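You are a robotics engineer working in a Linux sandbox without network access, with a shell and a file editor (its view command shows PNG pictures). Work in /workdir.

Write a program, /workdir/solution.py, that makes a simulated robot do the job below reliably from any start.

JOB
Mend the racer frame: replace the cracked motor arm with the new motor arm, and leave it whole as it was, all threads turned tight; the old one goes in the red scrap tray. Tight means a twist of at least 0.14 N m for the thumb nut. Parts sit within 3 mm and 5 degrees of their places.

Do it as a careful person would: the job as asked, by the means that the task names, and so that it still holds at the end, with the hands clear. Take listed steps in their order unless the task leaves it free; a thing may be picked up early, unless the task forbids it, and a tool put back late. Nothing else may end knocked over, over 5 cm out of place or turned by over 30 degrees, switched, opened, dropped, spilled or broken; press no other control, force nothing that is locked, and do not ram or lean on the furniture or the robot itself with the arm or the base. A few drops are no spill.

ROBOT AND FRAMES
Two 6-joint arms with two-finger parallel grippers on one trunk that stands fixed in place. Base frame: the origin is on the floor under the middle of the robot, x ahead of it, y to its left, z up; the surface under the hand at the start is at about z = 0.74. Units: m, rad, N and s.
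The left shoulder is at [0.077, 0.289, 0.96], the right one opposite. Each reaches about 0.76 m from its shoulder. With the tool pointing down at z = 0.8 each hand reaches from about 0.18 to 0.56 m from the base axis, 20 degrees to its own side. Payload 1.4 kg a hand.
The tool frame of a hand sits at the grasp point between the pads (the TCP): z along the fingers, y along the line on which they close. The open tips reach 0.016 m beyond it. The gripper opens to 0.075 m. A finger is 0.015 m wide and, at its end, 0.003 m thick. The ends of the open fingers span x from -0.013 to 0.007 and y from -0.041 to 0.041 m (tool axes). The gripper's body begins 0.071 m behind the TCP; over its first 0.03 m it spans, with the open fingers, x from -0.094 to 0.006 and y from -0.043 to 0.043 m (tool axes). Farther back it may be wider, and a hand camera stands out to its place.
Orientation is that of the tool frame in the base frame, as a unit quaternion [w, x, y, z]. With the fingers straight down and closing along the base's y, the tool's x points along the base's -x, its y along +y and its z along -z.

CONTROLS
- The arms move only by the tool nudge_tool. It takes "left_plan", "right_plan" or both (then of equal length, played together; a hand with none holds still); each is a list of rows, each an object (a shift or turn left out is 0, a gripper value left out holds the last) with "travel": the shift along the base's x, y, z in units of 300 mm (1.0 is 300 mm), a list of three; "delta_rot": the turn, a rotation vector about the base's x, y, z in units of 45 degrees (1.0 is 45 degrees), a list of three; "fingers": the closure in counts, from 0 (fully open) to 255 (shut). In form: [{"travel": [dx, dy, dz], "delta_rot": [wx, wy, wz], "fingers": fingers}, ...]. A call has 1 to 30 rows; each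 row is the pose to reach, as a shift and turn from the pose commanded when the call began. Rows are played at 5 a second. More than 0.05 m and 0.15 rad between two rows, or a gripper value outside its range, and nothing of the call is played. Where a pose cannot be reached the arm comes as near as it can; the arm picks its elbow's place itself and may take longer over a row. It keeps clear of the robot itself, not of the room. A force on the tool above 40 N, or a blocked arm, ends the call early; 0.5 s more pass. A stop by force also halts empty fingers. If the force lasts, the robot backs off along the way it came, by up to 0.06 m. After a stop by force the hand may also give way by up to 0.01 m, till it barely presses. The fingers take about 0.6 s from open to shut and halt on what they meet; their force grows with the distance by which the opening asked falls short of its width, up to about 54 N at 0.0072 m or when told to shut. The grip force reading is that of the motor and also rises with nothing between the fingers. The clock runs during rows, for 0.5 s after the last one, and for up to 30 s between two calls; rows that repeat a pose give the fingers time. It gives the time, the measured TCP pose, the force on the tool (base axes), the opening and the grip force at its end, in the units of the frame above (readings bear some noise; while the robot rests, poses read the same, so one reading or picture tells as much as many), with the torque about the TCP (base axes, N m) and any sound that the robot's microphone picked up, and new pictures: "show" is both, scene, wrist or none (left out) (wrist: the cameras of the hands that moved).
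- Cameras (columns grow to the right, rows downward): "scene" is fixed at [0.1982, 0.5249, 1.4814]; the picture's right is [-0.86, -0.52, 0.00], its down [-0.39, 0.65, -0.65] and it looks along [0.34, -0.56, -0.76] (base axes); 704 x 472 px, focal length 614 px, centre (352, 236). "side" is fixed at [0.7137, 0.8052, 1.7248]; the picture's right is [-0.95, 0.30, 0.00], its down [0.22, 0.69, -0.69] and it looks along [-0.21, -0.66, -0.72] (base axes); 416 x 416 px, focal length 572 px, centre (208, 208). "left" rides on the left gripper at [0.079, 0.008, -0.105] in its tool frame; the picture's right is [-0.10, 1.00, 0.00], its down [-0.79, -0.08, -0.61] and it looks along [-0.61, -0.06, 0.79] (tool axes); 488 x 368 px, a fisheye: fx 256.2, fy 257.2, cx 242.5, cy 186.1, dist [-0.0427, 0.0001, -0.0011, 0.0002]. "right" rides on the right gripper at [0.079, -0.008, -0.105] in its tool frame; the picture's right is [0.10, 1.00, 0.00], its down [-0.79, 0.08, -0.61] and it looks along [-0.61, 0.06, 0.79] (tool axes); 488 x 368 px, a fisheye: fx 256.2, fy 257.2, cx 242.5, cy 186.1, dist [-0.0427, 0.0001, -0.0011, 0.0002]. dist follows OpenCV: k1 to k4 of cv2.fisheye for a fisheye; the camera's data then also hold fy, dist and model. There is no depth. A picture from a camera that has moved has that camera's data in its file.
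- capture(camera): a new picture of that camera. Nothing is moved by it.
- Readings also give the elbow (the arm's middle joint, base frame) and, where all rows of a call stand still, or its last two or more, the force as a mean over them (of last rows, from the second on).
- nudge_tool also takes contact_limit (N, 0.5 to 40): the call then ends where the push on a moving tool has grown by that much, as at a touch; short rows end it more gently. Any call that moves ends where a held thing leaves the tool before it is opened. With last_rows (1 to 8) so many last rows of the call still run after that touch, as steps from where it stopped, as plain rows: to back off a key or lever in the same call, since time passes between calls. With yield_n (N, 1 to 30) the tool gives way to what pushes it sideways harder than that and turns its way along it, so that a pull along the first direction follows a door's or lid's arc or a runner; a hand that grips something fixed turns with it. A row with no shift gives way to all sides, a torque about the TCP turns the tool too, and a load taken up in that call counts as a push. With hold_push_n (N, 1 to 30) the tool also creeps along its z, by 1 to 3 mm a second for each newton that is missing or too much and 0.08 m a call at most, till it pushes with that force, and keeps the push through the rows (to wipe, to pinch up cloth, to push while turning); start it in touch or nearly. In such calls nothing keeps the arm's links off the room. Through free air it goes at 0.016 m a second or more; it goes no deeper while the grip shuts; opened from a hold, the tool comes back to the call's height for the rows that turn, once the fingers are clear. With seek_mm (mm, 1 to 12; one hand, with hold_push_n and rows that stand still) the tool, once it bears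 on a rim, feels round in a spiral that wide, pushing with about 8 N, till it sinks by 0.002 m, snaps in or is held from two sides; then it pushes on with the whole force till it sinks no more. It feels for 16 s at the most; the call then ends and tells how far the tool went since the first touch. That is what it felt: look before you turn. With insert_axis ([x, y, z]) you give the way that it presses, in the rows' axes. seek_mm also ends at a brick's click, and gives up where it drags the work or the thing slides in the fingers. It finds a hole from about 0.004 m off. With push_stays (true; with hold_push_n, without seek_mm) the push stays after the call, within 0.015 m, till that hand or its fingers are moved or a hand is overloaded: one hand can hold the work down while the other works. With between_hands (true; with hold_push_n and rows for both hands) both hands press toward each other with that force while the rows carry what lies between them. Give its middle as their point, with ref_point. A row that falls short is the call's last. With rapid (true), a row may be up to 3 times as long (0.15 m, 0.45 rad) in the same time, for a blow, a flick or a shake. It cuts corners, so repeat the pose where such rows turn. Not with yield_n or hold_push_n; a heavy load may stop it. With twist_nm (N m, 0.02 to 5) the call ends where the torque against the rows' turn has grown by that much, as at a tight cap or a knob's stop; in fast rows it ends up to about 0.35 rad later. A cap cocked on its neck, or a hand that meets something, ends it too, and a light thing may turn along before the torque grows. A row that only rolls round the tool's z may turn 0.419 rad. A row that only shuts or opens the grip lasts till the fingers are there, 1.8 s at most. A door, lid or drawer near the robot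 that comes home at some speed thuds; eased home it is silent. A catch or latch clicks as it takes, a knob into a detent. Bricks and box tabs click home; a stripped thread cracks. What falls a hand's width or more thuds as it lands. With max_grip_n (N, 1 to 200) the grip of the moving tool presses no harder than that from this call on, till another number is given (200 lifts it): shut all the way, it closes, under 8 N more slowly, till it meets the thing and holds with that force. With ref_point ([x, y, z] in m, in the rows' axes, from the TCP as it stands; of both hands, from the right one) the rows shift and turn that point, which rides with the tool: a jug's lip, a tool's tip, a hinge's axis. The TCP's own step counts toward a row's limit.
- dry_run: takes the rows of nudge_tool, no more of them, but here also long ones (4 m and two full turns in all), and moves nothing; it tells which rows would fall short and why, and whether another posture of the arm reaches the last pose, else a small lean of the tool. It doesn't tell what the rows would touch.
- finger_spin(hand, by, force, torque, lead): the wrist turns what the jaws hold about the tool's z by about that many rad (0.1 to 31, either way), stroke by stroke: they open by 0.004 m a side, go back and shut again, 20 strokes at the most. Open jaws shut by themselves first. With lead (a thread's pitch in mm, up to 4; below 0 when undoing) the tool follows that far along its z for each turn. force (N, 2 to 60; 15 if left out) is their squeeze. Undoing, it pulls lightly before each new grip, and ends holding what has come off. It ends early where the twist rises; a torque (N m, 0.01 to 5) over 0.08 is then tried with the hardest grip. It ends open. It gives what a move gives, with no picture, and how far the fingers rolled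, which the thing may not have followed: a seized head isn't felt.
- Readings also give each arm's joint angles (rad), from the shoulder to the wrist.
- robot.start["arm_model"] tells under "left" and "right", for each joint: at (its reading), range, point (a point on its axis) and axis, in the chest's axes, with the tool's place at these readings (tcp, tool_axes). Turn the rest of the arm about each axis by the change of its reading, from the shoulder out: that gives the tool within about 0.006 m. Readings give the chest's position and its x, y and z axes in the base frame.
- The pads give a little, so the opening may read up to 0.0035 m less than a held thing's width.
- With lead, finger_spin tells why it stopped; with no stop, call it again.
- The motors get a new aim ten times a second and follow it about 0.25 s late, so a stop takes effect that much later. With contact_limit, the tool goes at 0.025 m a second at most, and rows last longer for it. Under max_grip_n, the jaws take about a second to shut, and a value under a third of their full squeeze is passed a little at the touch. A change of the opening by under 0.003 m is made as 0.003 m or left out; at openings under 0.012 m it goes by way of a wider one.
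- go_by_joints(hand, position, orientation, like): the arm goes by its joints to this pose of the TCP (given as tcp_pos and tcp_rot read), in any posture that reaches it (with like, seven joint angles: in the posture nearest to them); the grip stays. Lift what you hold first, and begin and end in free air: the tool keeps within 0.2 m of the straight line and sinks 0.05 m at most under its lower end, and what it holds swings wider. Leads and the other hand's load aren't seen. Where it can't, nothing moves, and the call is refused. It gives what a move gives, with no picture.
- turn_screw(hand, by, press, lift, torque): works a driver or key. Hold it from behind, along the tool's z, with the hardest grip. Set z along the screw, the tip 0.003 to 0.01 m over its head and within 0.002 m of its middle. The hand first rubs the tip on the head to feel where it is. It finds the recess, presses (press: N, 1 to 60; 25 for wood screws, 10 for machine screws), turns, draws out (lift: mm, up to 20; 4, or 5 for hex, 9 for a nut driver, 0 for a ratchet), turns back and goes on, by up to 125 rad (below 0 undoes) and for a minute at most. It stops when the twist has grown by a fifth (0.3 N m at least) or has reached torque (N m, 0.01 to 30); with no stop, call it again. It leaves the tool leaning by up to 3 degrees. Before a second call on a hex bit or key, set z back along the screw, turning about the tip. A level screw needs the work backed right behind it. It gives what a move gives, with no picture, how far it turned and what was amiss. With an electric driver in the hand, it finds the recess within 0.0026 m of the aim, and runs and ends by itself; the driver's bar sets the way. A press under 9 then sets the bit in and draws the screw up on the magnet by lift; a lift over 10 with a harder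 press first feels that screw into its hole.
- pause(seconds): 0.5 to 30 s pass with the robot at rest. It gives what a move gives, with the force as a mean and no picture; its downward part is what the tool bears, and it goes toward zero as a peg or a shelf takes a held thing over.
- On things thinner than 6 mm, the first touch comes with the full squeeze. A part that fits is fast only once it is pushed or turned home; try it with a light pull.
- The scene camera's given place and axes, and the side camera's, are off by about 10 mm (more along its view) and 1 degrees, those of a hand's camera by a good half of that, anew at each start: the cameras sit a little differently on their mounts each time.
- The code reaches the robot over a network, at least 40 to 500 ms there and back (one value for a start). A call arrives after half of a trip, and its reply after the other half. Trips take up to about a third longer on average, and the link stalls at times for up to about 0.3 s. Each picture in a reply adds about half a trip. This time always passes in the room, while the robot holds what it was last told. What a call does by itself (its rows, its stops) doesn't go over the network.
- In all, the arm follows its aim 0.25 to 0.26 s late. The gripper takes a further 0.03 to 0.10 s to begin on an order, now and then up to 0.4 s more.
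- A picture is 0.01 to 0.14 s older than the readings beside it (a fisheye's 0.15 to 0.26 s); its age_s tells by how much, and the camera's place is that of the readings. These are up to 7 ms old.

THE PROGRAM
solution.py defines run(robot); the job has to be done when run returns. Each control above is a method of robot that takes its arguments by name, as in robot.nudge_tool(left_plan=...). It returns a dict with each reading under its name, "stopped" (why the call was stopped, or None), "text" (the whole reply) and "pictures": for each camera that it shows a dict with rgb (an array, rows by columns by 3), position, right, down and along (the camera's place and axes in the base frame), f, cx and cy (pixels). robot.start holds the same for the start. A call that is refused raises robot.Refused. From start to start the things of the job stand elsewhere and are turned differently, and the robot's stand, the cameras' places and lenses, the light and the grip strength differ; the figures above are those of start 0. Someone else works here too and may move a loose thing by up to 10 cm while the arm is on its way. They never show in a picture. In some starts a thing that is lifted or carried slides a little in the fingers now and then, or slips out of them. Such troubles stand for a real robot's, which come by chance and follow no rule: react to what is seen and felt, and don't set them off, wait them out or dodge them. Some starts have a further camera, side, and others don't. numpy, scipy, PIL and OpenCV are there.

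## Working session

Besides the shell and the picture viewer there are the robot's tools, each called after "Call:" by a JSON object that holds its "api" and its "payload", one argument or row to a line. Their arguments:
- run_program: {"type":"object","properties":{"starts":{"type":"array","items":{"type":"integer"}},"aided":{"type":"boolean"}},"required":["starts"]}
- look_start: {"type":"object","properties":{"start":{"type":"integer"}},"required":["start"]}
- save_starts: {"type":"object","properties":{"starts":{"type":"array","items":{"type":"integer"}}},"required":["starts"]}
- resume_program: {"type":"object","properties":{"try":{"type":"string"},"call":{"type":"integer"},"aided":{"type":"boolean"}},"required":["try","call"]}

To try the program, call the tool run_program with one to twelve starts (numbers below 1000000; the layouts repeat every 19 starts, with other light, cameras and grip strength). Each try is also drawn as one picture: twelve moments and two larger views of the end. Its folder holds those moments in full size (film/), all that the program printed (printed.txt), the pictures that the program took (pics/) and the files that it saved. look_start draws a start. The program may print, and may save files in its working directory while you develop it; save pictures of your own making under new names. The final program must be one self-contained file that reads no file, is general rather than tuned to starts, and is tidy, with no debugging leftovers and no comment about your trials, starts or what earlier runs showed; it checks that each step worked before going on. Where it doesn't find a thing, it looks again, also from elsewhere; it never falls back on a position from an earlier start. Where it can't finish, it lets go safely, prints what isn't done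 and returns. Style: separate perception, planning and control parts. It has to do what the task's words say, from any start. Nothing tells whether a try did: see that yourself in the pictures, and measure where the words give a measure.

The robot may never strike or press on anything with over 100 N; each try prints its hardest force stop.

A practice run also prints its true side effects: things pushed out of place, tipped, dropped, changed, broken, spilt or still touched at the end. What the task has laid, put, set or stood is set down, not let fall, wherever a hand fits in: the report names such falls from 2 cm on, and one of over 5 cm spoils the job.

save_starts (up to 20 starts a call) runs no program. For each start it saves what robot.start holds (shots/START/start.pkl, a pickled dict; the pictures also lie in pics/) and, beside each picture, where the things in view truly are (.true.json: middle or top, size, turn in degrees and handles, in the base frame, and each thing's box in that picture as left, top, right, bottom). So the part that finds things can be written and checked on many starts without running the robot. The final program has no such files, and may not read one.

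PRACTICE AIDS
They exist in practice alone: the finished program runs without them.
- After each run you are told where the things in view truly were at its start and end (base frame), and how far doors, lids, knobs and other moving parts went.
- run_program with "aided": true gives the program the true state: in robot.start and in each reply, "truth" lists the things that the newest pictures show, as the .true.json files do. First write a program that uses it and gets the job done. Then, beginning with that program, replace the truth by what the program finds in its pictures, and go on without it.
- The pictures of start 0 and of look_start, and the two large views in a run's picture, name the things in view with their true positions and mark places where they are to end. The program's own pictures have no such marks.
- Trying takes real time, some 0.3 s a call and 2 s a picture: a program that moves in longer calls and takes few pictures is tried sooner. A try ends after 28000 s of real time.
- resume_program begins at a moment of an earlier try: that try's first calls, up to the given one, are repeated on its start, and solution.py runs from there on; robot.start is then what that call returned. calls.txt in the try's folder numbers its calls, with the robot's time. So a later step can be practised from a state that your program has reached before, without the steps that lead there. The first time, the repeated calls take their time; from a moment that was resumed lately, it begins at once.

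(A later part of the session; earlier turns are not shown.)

View /workdir/v/s.png

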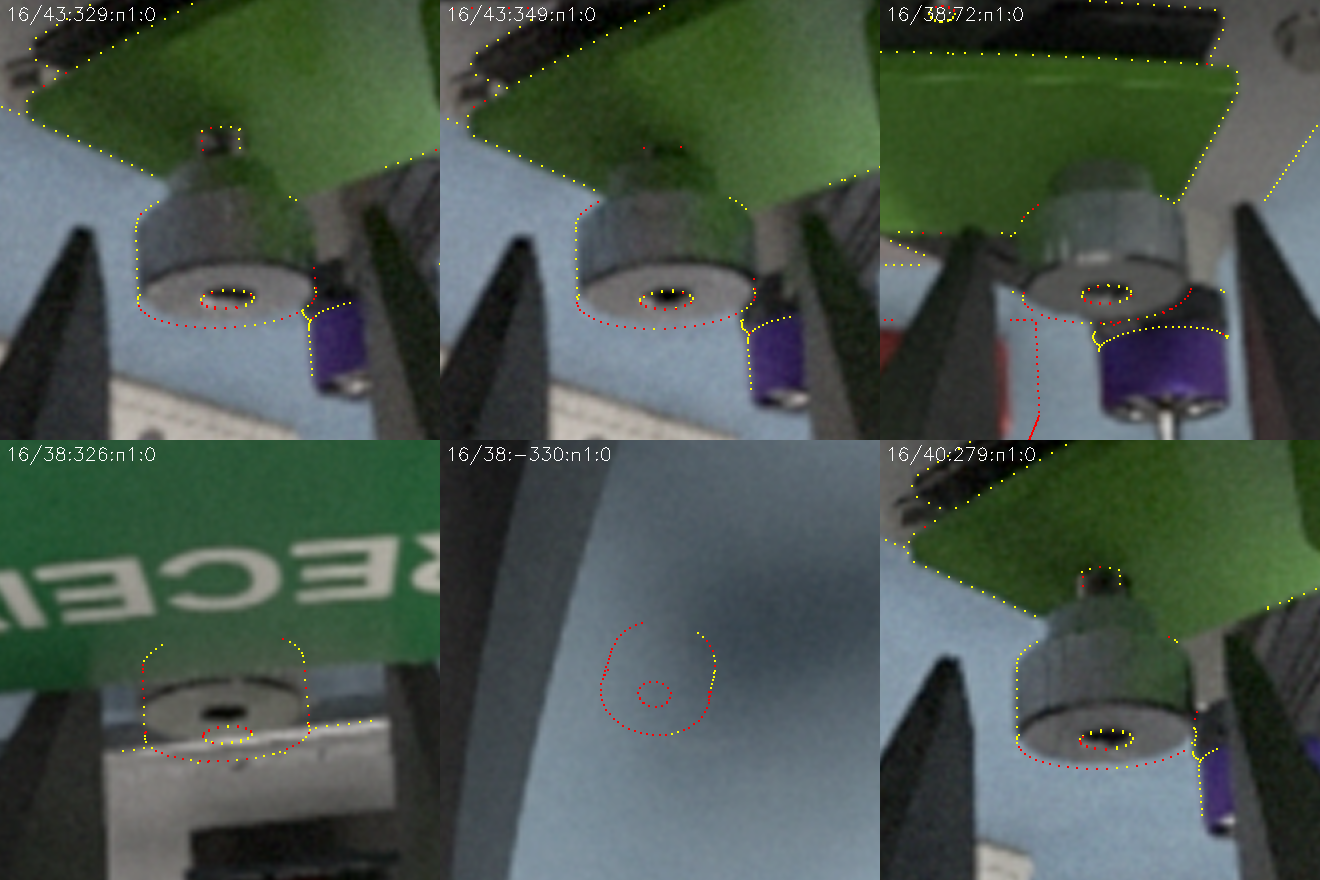

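```bash
cd /workdir/dev; ls; wc -l geo.py cam.py kin.py solids.py shapes.py belief.py fit.py find.py arm.py bench.py plan.py hand.py skills.py job.py dv.py dbg.py opt.py; cat mk.sh; cat geo.py cam.py kin.py
```

```text
all.py
arm.py
belief.py
bench.py
cam.py
dbg.py
dv.py
e1.py
e2.py
ed.py
find.py
fit.py
geo.py
hand.py
job.py
kin.py
lg.sh
load.py
looks.pkl
mk.sh
mont.py
old
old2
old3
old4
old5
opt.py
plan.py
shapes.py
skills.py
solids.py
sv.py
t22.py
t30.py
t31.py
t32.py
t33.py
t34.py
t35.py
t36.py
t37.py
t38.py
t39.py
t40.py
t41.py
t42.py
t43.py
t44.py
t45.py
t46.py
t47.py
t48.py
t49.py
t50.py
zp.py
zv.py
  110 geo.py
   47 cam.py
   74 kin.py
  180 solids.py
   98 shapes.py
  121 belief.py
  100 fit.py
   68 find.py
   62 arm.py
  182 bench.py
  133 plan.py
  139 hand.py
  230 skills.py
  253 job.py
   37 dv.py
   89 dbg.py
    1 opt.py
 1924 total
#!/bin/bash
cd /workdir/dev; cat geo.py cam.py kin.py solids.py shapes.py belief.py fit.py find.py arm.py bench.py plan.py hand.py skills.py job.py "$@" > ../solution.py; python3 -m py_compile ../solution.py
import copy
import math
from dataclasses import dataclass
from functools import partial

import cv2
import numpy as np
from scipy.spatial import ConvexHull
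from scipy.spatial.transform import Rotation

MM = 1e-3
DEG = math.pi / 180
TABLE_HEIGHT = 0.74


def turn(vector):
    """Rotation matrix of a rotation vector."""
    return cv2.Rodrigues(np.array(vector, float))[0]


def turn_of(matrix):
    """Rotation vector of a rotation matrix."""
    return Rotation.from_matrix(matrix).as_rotvec()


def pose(position=(0, 0, 0), rotation=None):
    out = np.eye(4)
    out[:3, 3] = position
    if rotation is not None:
        out[:3, :3] = rotation
    return out


def flat_pose(x, y, z, yaw=0.0):
    return pose((x, y, z), turn((0, 0, yaw)))


def inverse(frame):
    return pose(-frame[:3, :3].T @ frame[:3, 3], frame[:3, :3].T)


def carry(frame, points):
    """Points given in a frame, expressed in that frame's parent."""
    return np.asarray(points, float) @ frame[:3, :3].T + frame[:3, 3]


def raised(frame, height):
    return pose((0, 0, height)) @ frame


def yaw_of(frame):
    return math.atan2(frame[1, 0], frame[0, 0])


def tilt_of(frame):
    return math.acos(min(1.0, frame[2, 2]))


def levelled(frame, height):
    return flat_pose(frame[0, 3], frame[1, 3], height, yaw_of(frame))


def wrap(angle):
    return (angle + math.pi) % (2 * math.pi) - math.pi


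def unit(vectors):
    return vectors / (np.linalg.norm(vectors, axis=-1, keepdims=True) + 1e-12)


def ramp(values, zero, one):
    return np.clip((values - zero) / (one - zero), 0, 1)


def nudged(frame, twist, pivot):
    """A frame shifted by twist[:3] and turned by twist[3:] about a pivot, all in its parent's axes."""
    rotation = turn(twist[3:])
    return pose(pivot + twist[:3] - rotation @ pivot, rotation) @ frame


def twist_between(old, new, pivot):
    """The twist for which nudged(old, twist, pivot) equals new."""
    change = new @ inverse(old)
    return np.r_[carry(change, pivot) - pivot, turn_of(change[:3, :3])]


def offsets(frame, goal, points):
    """How far some points of a frame lie from their goals: sideways at the worst, and upward on average."""
    gaps = carry(frame, points) - carry(goal, points)
    return np.linalg.norm(gaps[:, :2], axis=1).max(), gaps[:, 2].mean()


def adjoint(frame):
    """Matrix that expresses a twist about a frame's origin, in its axes, as one of its parent."""
    x, y, z = frame[:3, 3]
    out = np.zeros((6, 6))
    out[:3, :3] = out[3:, 3:] = frame[:3, :3]
    out[:3, 3:] = np.array([[0, -z, y], [z, 0, -x], [-y, x, 0]]) @ frame[:3, :3]
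    return out


def spread(shift, angle):
    """Covariance of a twist from its standard deviations in millimetres and degrees."""
    return np.diag(np.r_[np.broadcast_to(shift, 3) * MM, np.broadcast_to(angle, 3) * DEG] ** 2)


def flat_spread(shift, angle):
    return spread((shift, shift, 0), (0, 0, angle))


class View:
    """One picture with its lens and the camera pose that the robot reports for it."""

    def __init__(self, picture):
        self.rgb = np.asarray(picture["rgb"], np.float32)
        self.focal = np.array([picture["f"], picture.get("fy", picture["f"])], float)
        self.fisheye = picture.get("model") == "fisheye"
        self.centre = np.array([picture["cx"], picture["cy"]], float) - (0.0 if self.fisheye else 0.5)
        self.dist = np.asarray(picture["dist"], float) if self.fisheye else np.zeros(4)
        axes = np.column_stack([picture["right"], picture["down"], picture["along"]])
        self.reported = pose(picture["position"], Rotation.from_matrix(axes).as_matrix())

    def _bent(self, angle):
        square = angle * angle
        k = self.dist
        return angle * (1 + square * (k[0] + square * (k[1] + square * (k[2] + square * k[3]))))

    def project(self, points):
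        """Pixels of points given in the camera's frame."""
        off_axis = np.hypot(points[..., 0], points[..., 1]) + 1e-12
        if self.fisheye:
            radius = self._bent(np.arctan2(off_axis, points[..., 2]))
        else:
            radius = off_axis / np.maximum(points[..., 2], 1e-6)
        return points[..., :2] * (radius / off_axis)[..., None] * self.focal + self.centre

    def rays(self, pixels):
        """Unit directions of pixels in the camera's frame."""
        plane = (np.asarray(pixels, float) - self.centre) / self.focal
        radius = np.linalg.norm(plane, axis=-1) + 1e-12
        angle = radius.copy() if self.fisheye else np.arctan(radius)
        for _ in range(6 if self.fisheye else 0):
            angle = np.minimum(angle + radius - self._bent(angle), 1.6)
        return np.concatenate([plane * (np.sin(angle) / radius)[..., None], np.cos(angle)[..., None]], -1)

    def shows(self, pixels, margin=4):
        height, width = self.rgb.shape[:2]
        inside = (pixels >= margin).all(-1) & (pixels[..., 0] < width - margin) & (pixels[..., 1] < height - margin)
        if self.fisheye:
            inside &= np.linalg.norm((pixels - self.centre) / self.focal, axis=-1) < 0.96
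        return inside

    def sample(self, pixels):
        """Colours at pixels of the shape (rows, columns, 2)."""
        return cv2.remap(self.rgb, pixels.astype(np.float32), None, cv2.INTER_LINEAR, borderMode=cv2.BORDER_REPLICATE)


MOVING_JOINTS = [0, 1, 3, 4, 5, 6]
ELBOW, LEAST_ELBOW_BEND = 2, 0.66


class Chain:
    """Forward and inverse kinematics of one arm, as its motors read it."""

    def __init__(self, model, chest):
        self.zero = np.array(model["at"])[MOVING_JOINTS]
        self.limits = np.array(model["range"])[MOVING_JOINTS]
        self.limits[ELBOW, 0] = LEAST_ELBOW_BEND
        self.points = carry(chest, np.array(model["point"])[MOVING_JOINTS])
        self.axes = unit(np.array(model["axis"])[MOVING_JOINTS] @ chest[:3, :3].T)
        tool_axes = Rotation.from_matrix(np.array(model["tool_axes"]).T).as_matrix()
        self.tool = chest @ pose(model["tcp"], tool_axes)

    def shifted(self, errors):
        """The same arm with its joints lying off their readings by these errors."""
        other = copy.copy(self)
        other.zero = self.zero - errors
        return other

    def forward(self, joints):
        """The tool's pose, and its twist about the TCP for a unit turn of each joint."""
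        rotations = map(turn, self.axes * (joints - self.zero)[:, None])
        frame, axes, points = np.eye(4), np.empty((6, 3)), np.empty((6, 3))
        for i, rotation in enumerate(rotations):
            axes[i], points[i] = frame[:3, :3] @ self.axes[i], carry(frame, self.points[i])
            frame = frame @ pose(self.points[i] - rotation @ self.points[i], rotation)
        tool = frame @ self.tool
        return tool, np.hstack([np.cross(axes, tool[:3, 3] - points), axes]).T

    def tool_at(self, joints):
        return self.forward(joints)[0]

    def reconcile(self, joints, tool):
        """The joint angles that agree best with the joints' readings and the tool's, both of which are rounded."""
        modelled, jacobian = self.forward(joints)
        gain = jacobian.T @ np.linalg.inv(jacobian @ jacobian.T + spread(0.25, 0.08) / 0.001 ** 2)
        return joints + gain @ twist_between(modelled, tool, modelled[:3, 3])

    def margin(self, joints):
        return min((joints - self.limits[:, 0]).min(), (self.limits[:, 1] - joints).min())

    def within(self, joints):
        return np.clip(joints, self.limits[:, 0] + 0.01, self.limits[:, 1] - 0.01)

    def guess(self, goal):
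        """Rough joint angles for a pose: the first and the last joint turned as its bearing and heading ask."""
        bearings = [math.atan2(*(frame[:2, 3] - self.points[0, :2])[::-1]) for frame in (self.tool, goal)]
        swing = wrap(bearings[1] - bearings[0])
        joints = self.zero.copy()
        joints[0] += swing * np.sign(self.axes[0, 2])
        joints[5] = wrap(joints[5] + (yaw_of(goal) - yaw_of(self.tool) - swing) * np.sign(self.axes[5, 2]))
        return self.within(joints)

    def solve(self, goal, seed):
        """Joint angles for a tool pose, near a seed, and whether they reach it; if not, the position comes first."""
        joints = np.array(seed, float)
        weights = np.array([1, 1, 1, 0.05, 0.05, 0.05])
        low, high = self.limits.T + [[0.02], [-0.02]]
        for _ in range(40):
            tool, jacobian = self.forward(joints)
            error = twist_between(tool, goal, tool[:3, 3]) * weights
            jacobian = jacobian * weights[:, None]
            for _ in range(2):
                step = np.linalg.solve(jacobian.T @ jacobian + 1e-6 * np.eye(6), jacobian.T @ error)
                jacobian = jacobian * ~(((joints <= low) & (step < 0)) | ((joints >= high) & (step > 0)))
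            joints = np.clip(joints + step / max(1.0, np.abs(step).max() / 0.3), low, high)
            if np.abs(step).max() < 1e-4:
                break
        return joints, bool(np.linalg.norm(error) < 1e-4)
```

```bash
cd /workdir/dev; cat solids.py shapes.py belief.py
```

```text
# Typical look of each material: log brightness, log blue over red, log green over the other two.
LOOKS = {"table": (4.85, 0.29, 0.0), "metal": (5.0, 0.0, 0.0), "dark": (3.9, 0.0, 0.0), "black": (3.2, 0.0, 0.0),
         "green": (4.5, -0.55, 0.8), "purple": (4.15, 0.65, -0.7), "red": (4.65, -1.2, -0.6), "shiny": (4.6, 0.0, 0.0)}
MATERIALS = list(LOOKS) + ["unknown"]
SHINY, UNKNOWN = MATERIALS.index("shiny"), MATERIALS.index("unknown")
LOOK_TABLE = np.array(list(LOOKS.values()))
LOOK_SPREAD = np.array([0.45, 0.12, 0.12])
EDGE_STEP = 2 * MM


def look_of(rgb):
    """Brightness and two hue measures, on log scales so that shade and colour cast become offsets."""
    red, green, blue = np.moveaxis(np.log(rgb + 8.0), -1, 0)
    return np.stack([np.log(rgb.mean(-1) + 8.0), blue - red, green - (red + blue) / 2], -1)


def circle(x, y, z, radius, count=None):
    """Points and tangents around a level circle."""
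    count = count or max(12, round(2 * math.pi * radius / EDGE_STEP * 1.5))
    angles = np.arange(count) * 2 * math.pi / count
    spokes = np.column_stack([np.cos(angles), np.sin(angles), np.zeros(count)])
    return (x, y, z) + spokes * radius, np.cross((0, 0, 1), spokes)


class Solid:
    """A convex piece of a model, perhaps with upright holes, and sample points along its sharp edges."""

    def __init__(self, corners, material, lines=(), holes=()):
        corners = np.asarray(corners, float)
        self.planes = np.unique(ConvexHull(corners).equations.round(9), axis=0)
        self.middle = (corners.min(0) + corners.max(0)) / 2
        self.radius = np.linalg.norm(corners - self.middle, axis=1).max()
        self.material, self.holes = MATERIALS.index(material), np.array(holes).reshape(-1, 3) * MM
        edges = [(np.empty((0, 3)), np.empty((0, 3)))]
        for start, end in lines:
            count = max(1, round(np.linalg.norm(end - start) / EDGE_STEP))
            edges.append((start + ((np.arange(count) + 0.5) / count)[:, None] * (end - start),
                          np.tile(unit(end - start), (count, 1))))
        edges += [circle(x, y, z, radius) for x, y, radius in self.holes for z in (corners[:, 2].min(), corners[:, 2].max())]
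        self.points, self.tangents = map(np.vstack, zip(*edges))

    def edges(self, eye):
        return self.points, self.tangents

    def hits(self, eye, rays):
        """Which rays from the eye meet the solid, and how far they run before they do."""
        offset = self.middle - eye
        along = rays @ offset
        near = np.flatnonzero((offset @ offset - along ** 2 < self.radius ** 2) & (along > -self.radius))
        if not len(near):
            return near, near
        rays = rays[near]
        slope = rays @ self.planes[:, :3].T + 1e-12
        crossing = -(self.planes[:, :3] @ eye + self.planes[:, 3]) / slope
        enter = np.where(slope < 0, crossing, -np.inf).max(1)
        leave = np.where(slope > 0, crossing, np.inf).min(1)
        for x, y, radius in self.holes:
            spot = eye[:2] + enter[:, None] * rays[:, :2] - (x, y)
            room = np.maximum(radius ** 2 - (spot ** 2).sum(1), 0)
            speed, drift = (rays[:, :2] ** 2).sum(1) + 1e-12, (spot * rays[:, :2]).sum(1)
            enter = enter + (room > 0) * (np.sqrt(drift ** 2 + speed * room) - drift) / speed
        met = (enter < leave) & (enter > 0)
        return near[met], enter[met]


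class Block(Solid):
    """An upright box, given by its spans in millimetres and a turn about z."""

    def __init__(self, xs, ys, zs, material, yaw=0.0, holes=()):
        ring = [(xs[0], ys[0]), (xs[1], ys[0]), (xs[1], ys[1]), (xs[0], ys[1])]
        low, high = (np.array([(x, y, z) for x, y in ring]) * MM @ turn((0, 0, yaw)).T for z in zs)
        lines = [(rim[i - 1], rim[i]) for rim in (low, high) for i in range(4)] + list(zip(low, high))
        super().__init__(np.vstack([low, high]), material, () if material in ("unknown", "table") else lines, holes)


class Drum(Solid):
    """An upright cylinder, given in millimetres."""

    def __init__(self, x, y, radius, zs, material):
        self.axis, self.rim, self.zs = np.array([x, y]) * MM, radius * MM, np.array(zs) * MM
        super().__init__(np.vstack([circle(*self.axis, z, self.rim * 1.006, 20)[0] for z in self.zs]), material)
        if self.material != UNKNOWN:
            self.points, self.tangents = map(np.vstack, zip(*[circle(*self.axis, z, self.rim) for z in self.zs]))

    def edges(self, eye):
        offset = eye[:2] - self.axis
        count = round((self.zs[1] - self.zs[0]) / EDGE_STEP * 1.5)
        if self.material == UNKNOWN or not count or np.linalg.norm(offset) < 1.5 * self.rim:
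            return self.points, self.tangents
        half = math.acos(self.rim / np.linalg.norm(offset))
        heights = self.zs[0] + (np.arange(count) + 0.5) / count * (self.zs[1] - self.zs[0])
        sides = [(self.axis[0] + self.rim * math.cos(angle), self.axis[1] + self.rim * math.sin(angle), z)
                 for angle in math.atan2(offset[1], offset[0]) + np.array([-half, half]) for z in heights]
        return np.vstack([self.points, sides]), np.vstack([self.tangents, np.tile((0, 0, 1), (2 * count, 1))])


def first_hits(shapes, frames, rays):
    """Depth and material of what each camera ray meets first, for shapes at poses in the camera's frame."""
    depth, material = np.full(len(rays), np.inf), np.full(len(rays), UNKNOWN)
    for shape, frame in zip(shapes, frames):
        eye, local = inverse(frame)[:3, 3], rays @ frame[:3, :3]
        for solid in shape:
            which, reach = solid.hits(eye, local)
            nearer = reach < depth[which]
            depth[which[nearer]], material[which[nearer]] = reach[nearer], solid.material
    return depth, material


class Outline:
    """The edges that a picture should show of the first few shapes, each with the change of look expected across it."""

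    def __init__(self, view, shapes, frames, count):
        edges = [(*solid.edges(inverse(frames[number])[:3, 3]), number, solid.material)
                 for number in range(count) for solid in shapes[number]]
        self.view = view
        self.points, tangents = (np.vstack([edge[k] for edge in edges]) for k in (0, 1))
        self.owner, own = (np.concatenate([np.full(len(edge[0]), edge[k]) for edge in edges]) for k in (2, 3))
        seen = self.seen(frames)
        pixels = view.project(seen)
        keep = np.flatnonzero(view.shows(pixels, 7) & (seen[:, 2] > 0))
        ahead = seen[keep] + 1e-4 * np.einsum("eij,ej->ei", frames[self.owner[keep], :3, :3], tangents[keep])
        normals = unit(view.project(ahead) - pixels[keep])[:, ::-1] * (1, -1)
        probes = pixels[keep] + normals * np.array([0, -0.8, 0.8, -2.2, 2.2])[:, None, None]
        depth, material = (hit.reshape(5, -1) for hit in first_hits(shapes, frames, view.rays(probes.reshape(-1, 2))))
        plain = ((depth[0] > np.linalg.norm(seen[keep], axis=1) - 0.7 * MM) & (material[1] != material[2])
                 & (material[1] == material[3]) & (material[2] == material[4])
                 & (material[1:3] == own[keep]).any(0) & (material[1:3] != UNKNOWN).all(0))
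        self.points, self.owner, self.normals = self.points[keep[plain]], self.owner[keep[plain]], normals[plain]
        sides = material[1:3, plain]
        self.either_way = (sides == SHINY).any(0)
        change = LOOK_TABLE[sides[1]] - LOOK_TABLE[sides[0]]
        weights = change / LOOK_SPREAD ** 2
        self.weights = weights / (weights * change).sum(1, keepdims=True)

    def thin_out(self, most):
        step = max(1, math.ceil(len(self.points) / most))
        for name in ("points", "owner", "normals", "either_way", "weights"):
            setattr(self, name, getattr(self, name)[::step])

    def seen(self, frames):
        frames = frames[self.owner]
        return np.einsum("eij,ej->ei", frames[:, :3, :3], self.points) + frames[:, :3, 3]

    def _rise(self, change):
        """How much of the expected change of look is there, for changes of the shape (edges, trials, 3)."""
        return np.where(self.either_way[:, None], np.linalg.norm(change / LOOK_SPREAD, axis=-1),
                        np.einsum("etc,ec->et", change, self.weights))

    def support(self, pixels):
        """How well the picture shows each edge at trial pixels of the shape (edges, trials, 2), from 0 to 1."""
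        step = 1.8 * self.normals[:, None]
        change = look_of(self.view.sample(pixels + step)) - look_of(self.view.sample(pixels - step))
        return np.clip(self._rise(change) / 0.6, 0, 1) * self.view.shows(pixels)

    def match(self, frames, reach):
        """The picture's edge near each model edge, within a reach in pixels, and how clear it is."""
        pixels, rows = self.view.project(self.seen(frames)), np.arange(len(self.points))[:, None]
        steps = np.arange(-reach - 3.5, reach + 3.6, 0.5)
        line = pixels[:, None] + steps[:, None] * self.normals[:, None]
        aside = self.normals[:, None, ::-1] * (1, -1)
        colours = sum(self.view.sample(line + shift * aside) for shift in (-0.8, 0, 0.8)) / 3
        looks = look_of(colours)
        rise = self._rise(looks[:, 6:] - looks[:, :-6])[:, 4:-4]
        score = np.sqrt(np.clip(rise, 0, 1.5)) * np.exp(-0.5 * (steps[7:-7] / (1.3 * reach)) ** 2)
        best = score.argmax(1)[:, None]
        around = colours[rows, best + 7 + np.arange(-5, 6)]
        slope = np.einsum("etc,ec->et", np.diff(around, axis=1), unit(around[:, 8] - around[:, 2]))
        slope = np.maximum(slope - 0.35 * slope.max(1, keepdims=True), 0)
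        offset = steps[best[:, 0] + 7] + slope @ np.arange(-2.25, 2.3, 0.5) / (slope.sum(1) + 1e-9)
        return pixels + offset[:, None] * self.normals, ramp(rise[rows, best][:, 0], 0.15, 0.5)

    def gaps(self, frames, found):
        """Distance in pixels from each found edge to the model's, and its slope for a twist of the edge's owner."""
        seen = self.seen(frames)
        pixels = self.view.project(seen + np.vstack([np.zeros(3), np.eye(3) * 1e-6])[:, None])
        gaps = ((pixels - found) * self.normals).sum(-1)
        slope = np.einsum("ie,eij->ej", (gaps[1:] - gaps[0]) / 1e-6, frames[self.owner, :3, :3])
        return gaps[0], np.hstack([slope, np.cross(self.points, slope)])


MOTOR_AT, PINS_AT, STUDS_AT = 112, (18, 42), (-52, 52)
SEAT_YAWS = [(45 + 90 * k) * DEG for k in range(4)]
ARM_SEATS = [flat_pose(0, 0, 23 * MM, yaw) for yaw in SEAT_YAWS]
PLATE_SEAT = flat_pose(0, 0, 29 * MM)
NUT_SEATS = [flat_pose(x * MM, 0, 33 * MM) for x in STUDS_AT]
THREAD_PITCH, THREAD_TURNS = 1 * MM, 6
TRAY_FLOOR, TRAY_INSIDE = 4 * MM, np.array([88, 58]) * MM
JIG_FLOOR, JIG_OUTSIDE = 4 * MM, np.array([101, 101]) * MM

TABLE_SHAPE = [Block((-1500, 1500), (-1500, 1500), (-20, 0), "table")]
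BACKDROP_SHAPE = [Solid(np.array([(x, y, z) for x in (-0.9, 0.9) for y in (-0.9, 0.9) for z in (0.3, 0.31)]), "metal")]
JIG_SHAPE = [Block((-101, 101), (-101, 101), (0, 4), "metal"), Block((-36, 36), (-27, 27), (4, 20.5), "unknown"),
             *(Drum(MOTOR_AT * math.cos(yaw), MOTOR_AT * math.sin(yaw), 14.5, (4, 23), "unknown") for yaw in SEAT_YAWS)]
BODY_SHAPE = [Block((-65, 65), (-22, 22), (20.5, 23), "dark"),
              *(Block((0, 49), (-9, 9), (20.5, 23), "dark", yaw) for yaw in SEAT_YAWS),
              *(Drum(r * math.cos(yaw), r * math.sin(yaw), 1.45, (29, 29.1), "metal") for yaw in SEAT_YAWS for r in PINS_AT),
              *(Drum(x, 0, 5.9, (23, 28.9), "red") for x in STUDS_AT),
              *(Drum(x, 0, 2.4, (28.9, 39.2), "metal") for x in STUDS_AT)]
ARM_SHAPE = [Block((12, MOTOR_AT), (-8, 8), (0, 6), "dark", holes=[(r, 0, 2.9) for r in PINS_AT]),
             Drum(MOTOR_AT, 0, 15, (0, 6), "dark"), Drum(MOTOR_AT, 0, 13, (6, 9.3), "dark"),
             Drum(MOTOR_AT, 0, 14, (9.3, 20.3), "purple"), Drum(MOTOR_AT, 0, 12.5, (20.3, 23.5), "unknown"),
             Drum(MOTOR_AT, 0, 3, (23, 35), "unknown")]
CRACKED_SHAPE = ARM_SHAPE + [Block((47, 69), (-9, 9), (-1, 7), "unknown"), Block((69, 89.6), (-8.5, 8.5), (-0.5, 6.5), "red")]
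PLATE_SHAPE = [Block((-65.2, 65.2), (-22, 22), (0, 3.3), "green", holes=[(x, 0, 3.55) for x in STUDS_AT]),
               Block((-16, 16), (-15, 15), (3.3, 20), "green")]
NUT_SHAPE = [Drum(0, 0, 10.9, (6.3, 16.3), "shiny"), Drum(0, 0, 8, (0, 6.3), "unknown"), Drum(0, 0, 3.25, (16.2, 16.35), "black")]
TRAY_SHAPE = [Block((-94, 94), (-64.5, 64.5), (0, 3.5), "red"),
              *(Block(xs, (-64.5, 64.5), (0, 28), "red") for xs in ((-94, -88), (88, 94))),
              *(Block((-94, 94), ys, (0, 28), "red") for ys in ((-64.5, -58), (58, 64.5)))]

# Cuts through a finger in the tool's frame, in millimetres: z, near x, far x, thickness.
FINGER_CUTS = [(16, 5.5, -5.3, 2.6), (5, 6, -15.5, 4.1), (-12, 6, -27.6, 7.1), (-46, 6, -64, 21.4)]


def finger_rings(opening, side, grow):
    return [np.array([(x, side * (opening / MM / 2 + y), z + grow) for x, y in
                      ((near + grow, -grow), (near + grow, thick + grow), (far - grow, 2.3), (far - grow, -grow))]) * MM
            for z, near, far, thick in FINGER_CUTS]


def finger_shapes(opening, exact=False):
    """Both fingers in the tool's frame: exact, or grown a little as a cover for what they hide."""
    solids = [Block((-96, 14), (-80, 80), (-80, -44), "unknown")]
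    for side in (-1, 1):
        rings = finger_rings(opening, side, 0.0 if exact else 0.8)
        for low, high in zip(rings, rings[1:]):
            lines = [(low[1], high[1]), (low[3], high[3])] + ([(low[0], low[1]), (low[0], low[3])] if low is rings[0] else [])
            solids.append(Solid(np.vstack([low, high]), "dark" if exact else "unknown", lines if exact else ()))
    return solids


def pairs(points):
    """Points with their mirror images across both level axes."""
    return sorted({(i * x, j * y, z) for x, y, z in points for i in (-1, 1) for j in (-1, 1)})


def ring(radius, z, count=8):
    return [tuple(point) for point in circle(0, 0, z, radius, count)[0]]


@dataclass(eq=False)
class Kind:
    """A kind of thing, in millimetres."""

    name: str
    shape: list
    marks: dict  # spots by which it is recognised from above, by the look they must have
    symmetry: int = 1  # how often it looks the same in a full turn; 0 if it is round
    spine: tuple = (0,)  # places along its x axis that cover its footprint
    holes: tuple = (0,)  # places along its x axis that have to line up when it is fitted
    depth: float = 0  # how far it sinks over its pins or studs
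    spot: tuple = (0, 0, 0)  # where the fingertips take it
    width: float = 0  # its width there
    height: float = 0  # its height there
    leeway: float = 0  # how far above that spot the table may stop the fingertips


RACER_MARKS = {"green": pairs([(0, 0, 49), (30, 0, 33), (30, 14, 33), (45, 17, 33), (60, 17, 33)]),
               "purple": pairs([(79, 79, 39)]),
               "grey": pairs([(35, 35, 29), (0, 50, 6), (25, 80, 6), (85, 30, 6)]),
               "table": pairs([(0, 122, 0), (30, 122, 0), (122, 0, 0), (122, 30, 0)])}
ARM_MARKS = {"purple": [(MOTOR_AT, 0, 16)], "grey": [(x, 0, 5) for x in (26, 32, 52, 60, 68, 76)],
             "table": [(x, y, 0) for x in (15, 35, 55) for y in (-18, 18)] + [(0, 0, 0)]}
ARM = Kind("motor arm", ARM_SHAPE, ARM_MARKS, 1, (15, 50, 85, 115), PINS_AT, 6, (65, 0, -2), 16, 6, 4)
CRACKED = Kind("cracked motor arm", CRACKED_SHAPE,
               {"purple": [(MOTOR_AT, 0, 16)], "grey": [(x, 0, 5) for x in (20, 26, 32, 38)], "red": [(75, 0, 6), (83, 0, 6)]},
               1, ARM.spine, PINS_AT, 6, (65, 0, 0), 16, 6)
PLATE = Kind("clamp plate", PLATE_SHAPE,
             {"green": pairs([(0, 0, 20), (35, 0, 4), (35, 16, 4), (60, 16, 4)]),
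              "not green": pairs([(74, 0, 0), (74, 15, 0), (40, 31, 0), (60, 31, 0)])},
             2, (-55, -20, 20, 55), STUDS_AT, 10.5, (0, 0, 7), 30, 20)
NUT = Kind("thumb nut", NUT_SHAPE, {"grey": ring(6.5, 16), "black": [(0, 0, 16)], "table": ring(26, 0)},
           0, spot=(0, 0, 4), width=21, height=16)
TRAY = Kind("scrap tray", TRAY_SHAPE,
            {"red": pairs([(0, 0, 4), (40, 20, 4), (90, 0, 28), (90, 40, 28), (0, 60, 28), (70, 60, 28)]),
             "not red": pairs([(106, 0, 14), (106, 45, 14), (0, 77, 14), (70, 77, 14)])}, 2)


class Belief:
    """One joint Gaussian estimate of the errors of the arms and the poses of the cameras and parts."""

    def __init__(self):
        self.nodes, self.doubt = [], np.zeros((0, 0))

    def enrol(self, node, covariance):
        size = len(self.doubt)
        node.span = slice(size, size + len(covariance))
        self.nodes.append(node)
        self.doubt = np.pad(self.doubt, (0, len(covariance)))
        self.loosen(node, covariance)

    def loosen(self, node, covariance):
        self.doubt[node.span, node.span] += covariance

    def restate(self, node, rows):
        """Let a node's error become this linear function of all the errors."""
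        self.doubt[node.span] = rows @ self.doubt
        self.doubt[:, node.span] = self.doubt @ rows.T

    def rows(self, node, matrix):
        out = np.zeros((len(matrix), len(self.doubt)))
        out[:, node.span] = matrix
        return out

    def remember(self):
        return [node.state for node in self.nodes], self.doubt.copy()

    def recall(self, memory, change=None):
        """Go back to a remembered estimate, moved by a change of the errors if one is given."""
        states, doubt = memory
        self.doubt = doubt.copy()
        for node, state in zip(self.nodes, states):
            node.state = state if change is None else node.shifted(state, change[node.span])

    def gain(self, slope, slack):
        return self.doubt @ slope.T @ np.linalg.inv(slope @ self.doubt @ slope.T + slack)

    def explain(self, slope, twist, slack=spread(0.01, 0.01)):
        """The likeliest change of the errors that gives a twist, which depends on them by this slope."""
        return self.gain(slope, slack) @ twist

    def impose(self, slope, values, deviations):
        """Take in measured values that depend on the errors by this slope."""
        gain = self.gain(slope, np.diag(np.square(deviations)))
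        self.recall(self.remember(), gain @ values)
        self.doubt -= gain @ slope @ self.doubt


class Body:
    """A part or a camera: a pose relative to its parent, or to the room if it has none."""

    range_slack = 0.0

    def __init__(self, belief, shape=(), frame=None, parent=None, covariance=np.zeros((6, 6))):
        self.belief, self.shape, self.parent = belief, shape, parent
        self.placed = frame is not None
        self.state = frame if self.placed else np.eye(4)
        belief.enrol(self, covariance)

    @staticmethod
    def shifted(state, twist):
        return state @ pose(twist[:3], turn(twist[3:]))

    @property
    def world(self):
        return self.parent.world @ self.state if self.parent else self.state

    def slope(self):
        """The body's twist in the room for a unit change of each error."""
        own = self.belief.rows(self, adjoint(self.world))
        return own + self.parent.slope() if self.parent else own

    def slope_against(self, other):
        return adjoint(inverse(self.world)) @ (self.slope() - other.slope() if other else self.slope())

    def put(self, frame, covariance, parent=None):
        """Forget what was known of the pose, and assume this one."""
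        self.belief.restate(self, self.belief.rows(self, np.zeros((6, 6))))
        self.belief.loosen(self, covariance)
        self.state, self.parent, self.placed = frame, parent, True

    def attach(self, parent):
        """From now on the body moves with this parent."""
        self.belief.restate(self, self.slope_against(parent))
        self.state, self.parent = inverse(parent.world) @ self.world, parent

    def loosen(self, covariance, frame=np.eye(4)):
        """Allow for a chance movement, given in a frame that rides with the body."""
        self.belief.loosen(self, adjoint(frame) @ covariance @ adjoint(frame).T)

    def bear_on(self, other, height, point, deviation):
        """Take in that a point of the body lies at this height in another body's frame."""
        relative = inverse(other.world) @ self.world
        slope = np.r_[relative[2, :3], np.cross(point, relative[2, :3])] @ self.slope_against(other)
        self.belief.impose(slope[None], [height - carry(relative, point)[2]], [deviation])


class Part(Body):
    """A body that can be picked up or moved."""

    def __init__(self, belief, kind):
        super().__init__(belief, kind.shape)
        self.kind, self.range_slack = kind, 8 * MM if kind is NUT else 0.0

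    def spine(self):
        return carry(self.world, [(x * MM, 0, 0) for x in self.kind.spine])

    def holes(self):
        return np.array([(x * MM, 0, 0) for x in self.kind.holes])

    def within(self, other, half_sizes):
        """Whether the part lies inside a rectangle about another body's middle."""
        return bool((np.abs(carry(inverse(other.world), self.spine())[:, :2]) < half_sizes).all())

    def jostle(self, shift, angle):
        """Allow for a chance movement on the level, in millimetres and degrees."""
        self.loosen(flat_spread(shift, angle), pose(self.holes().mean(0)))
```

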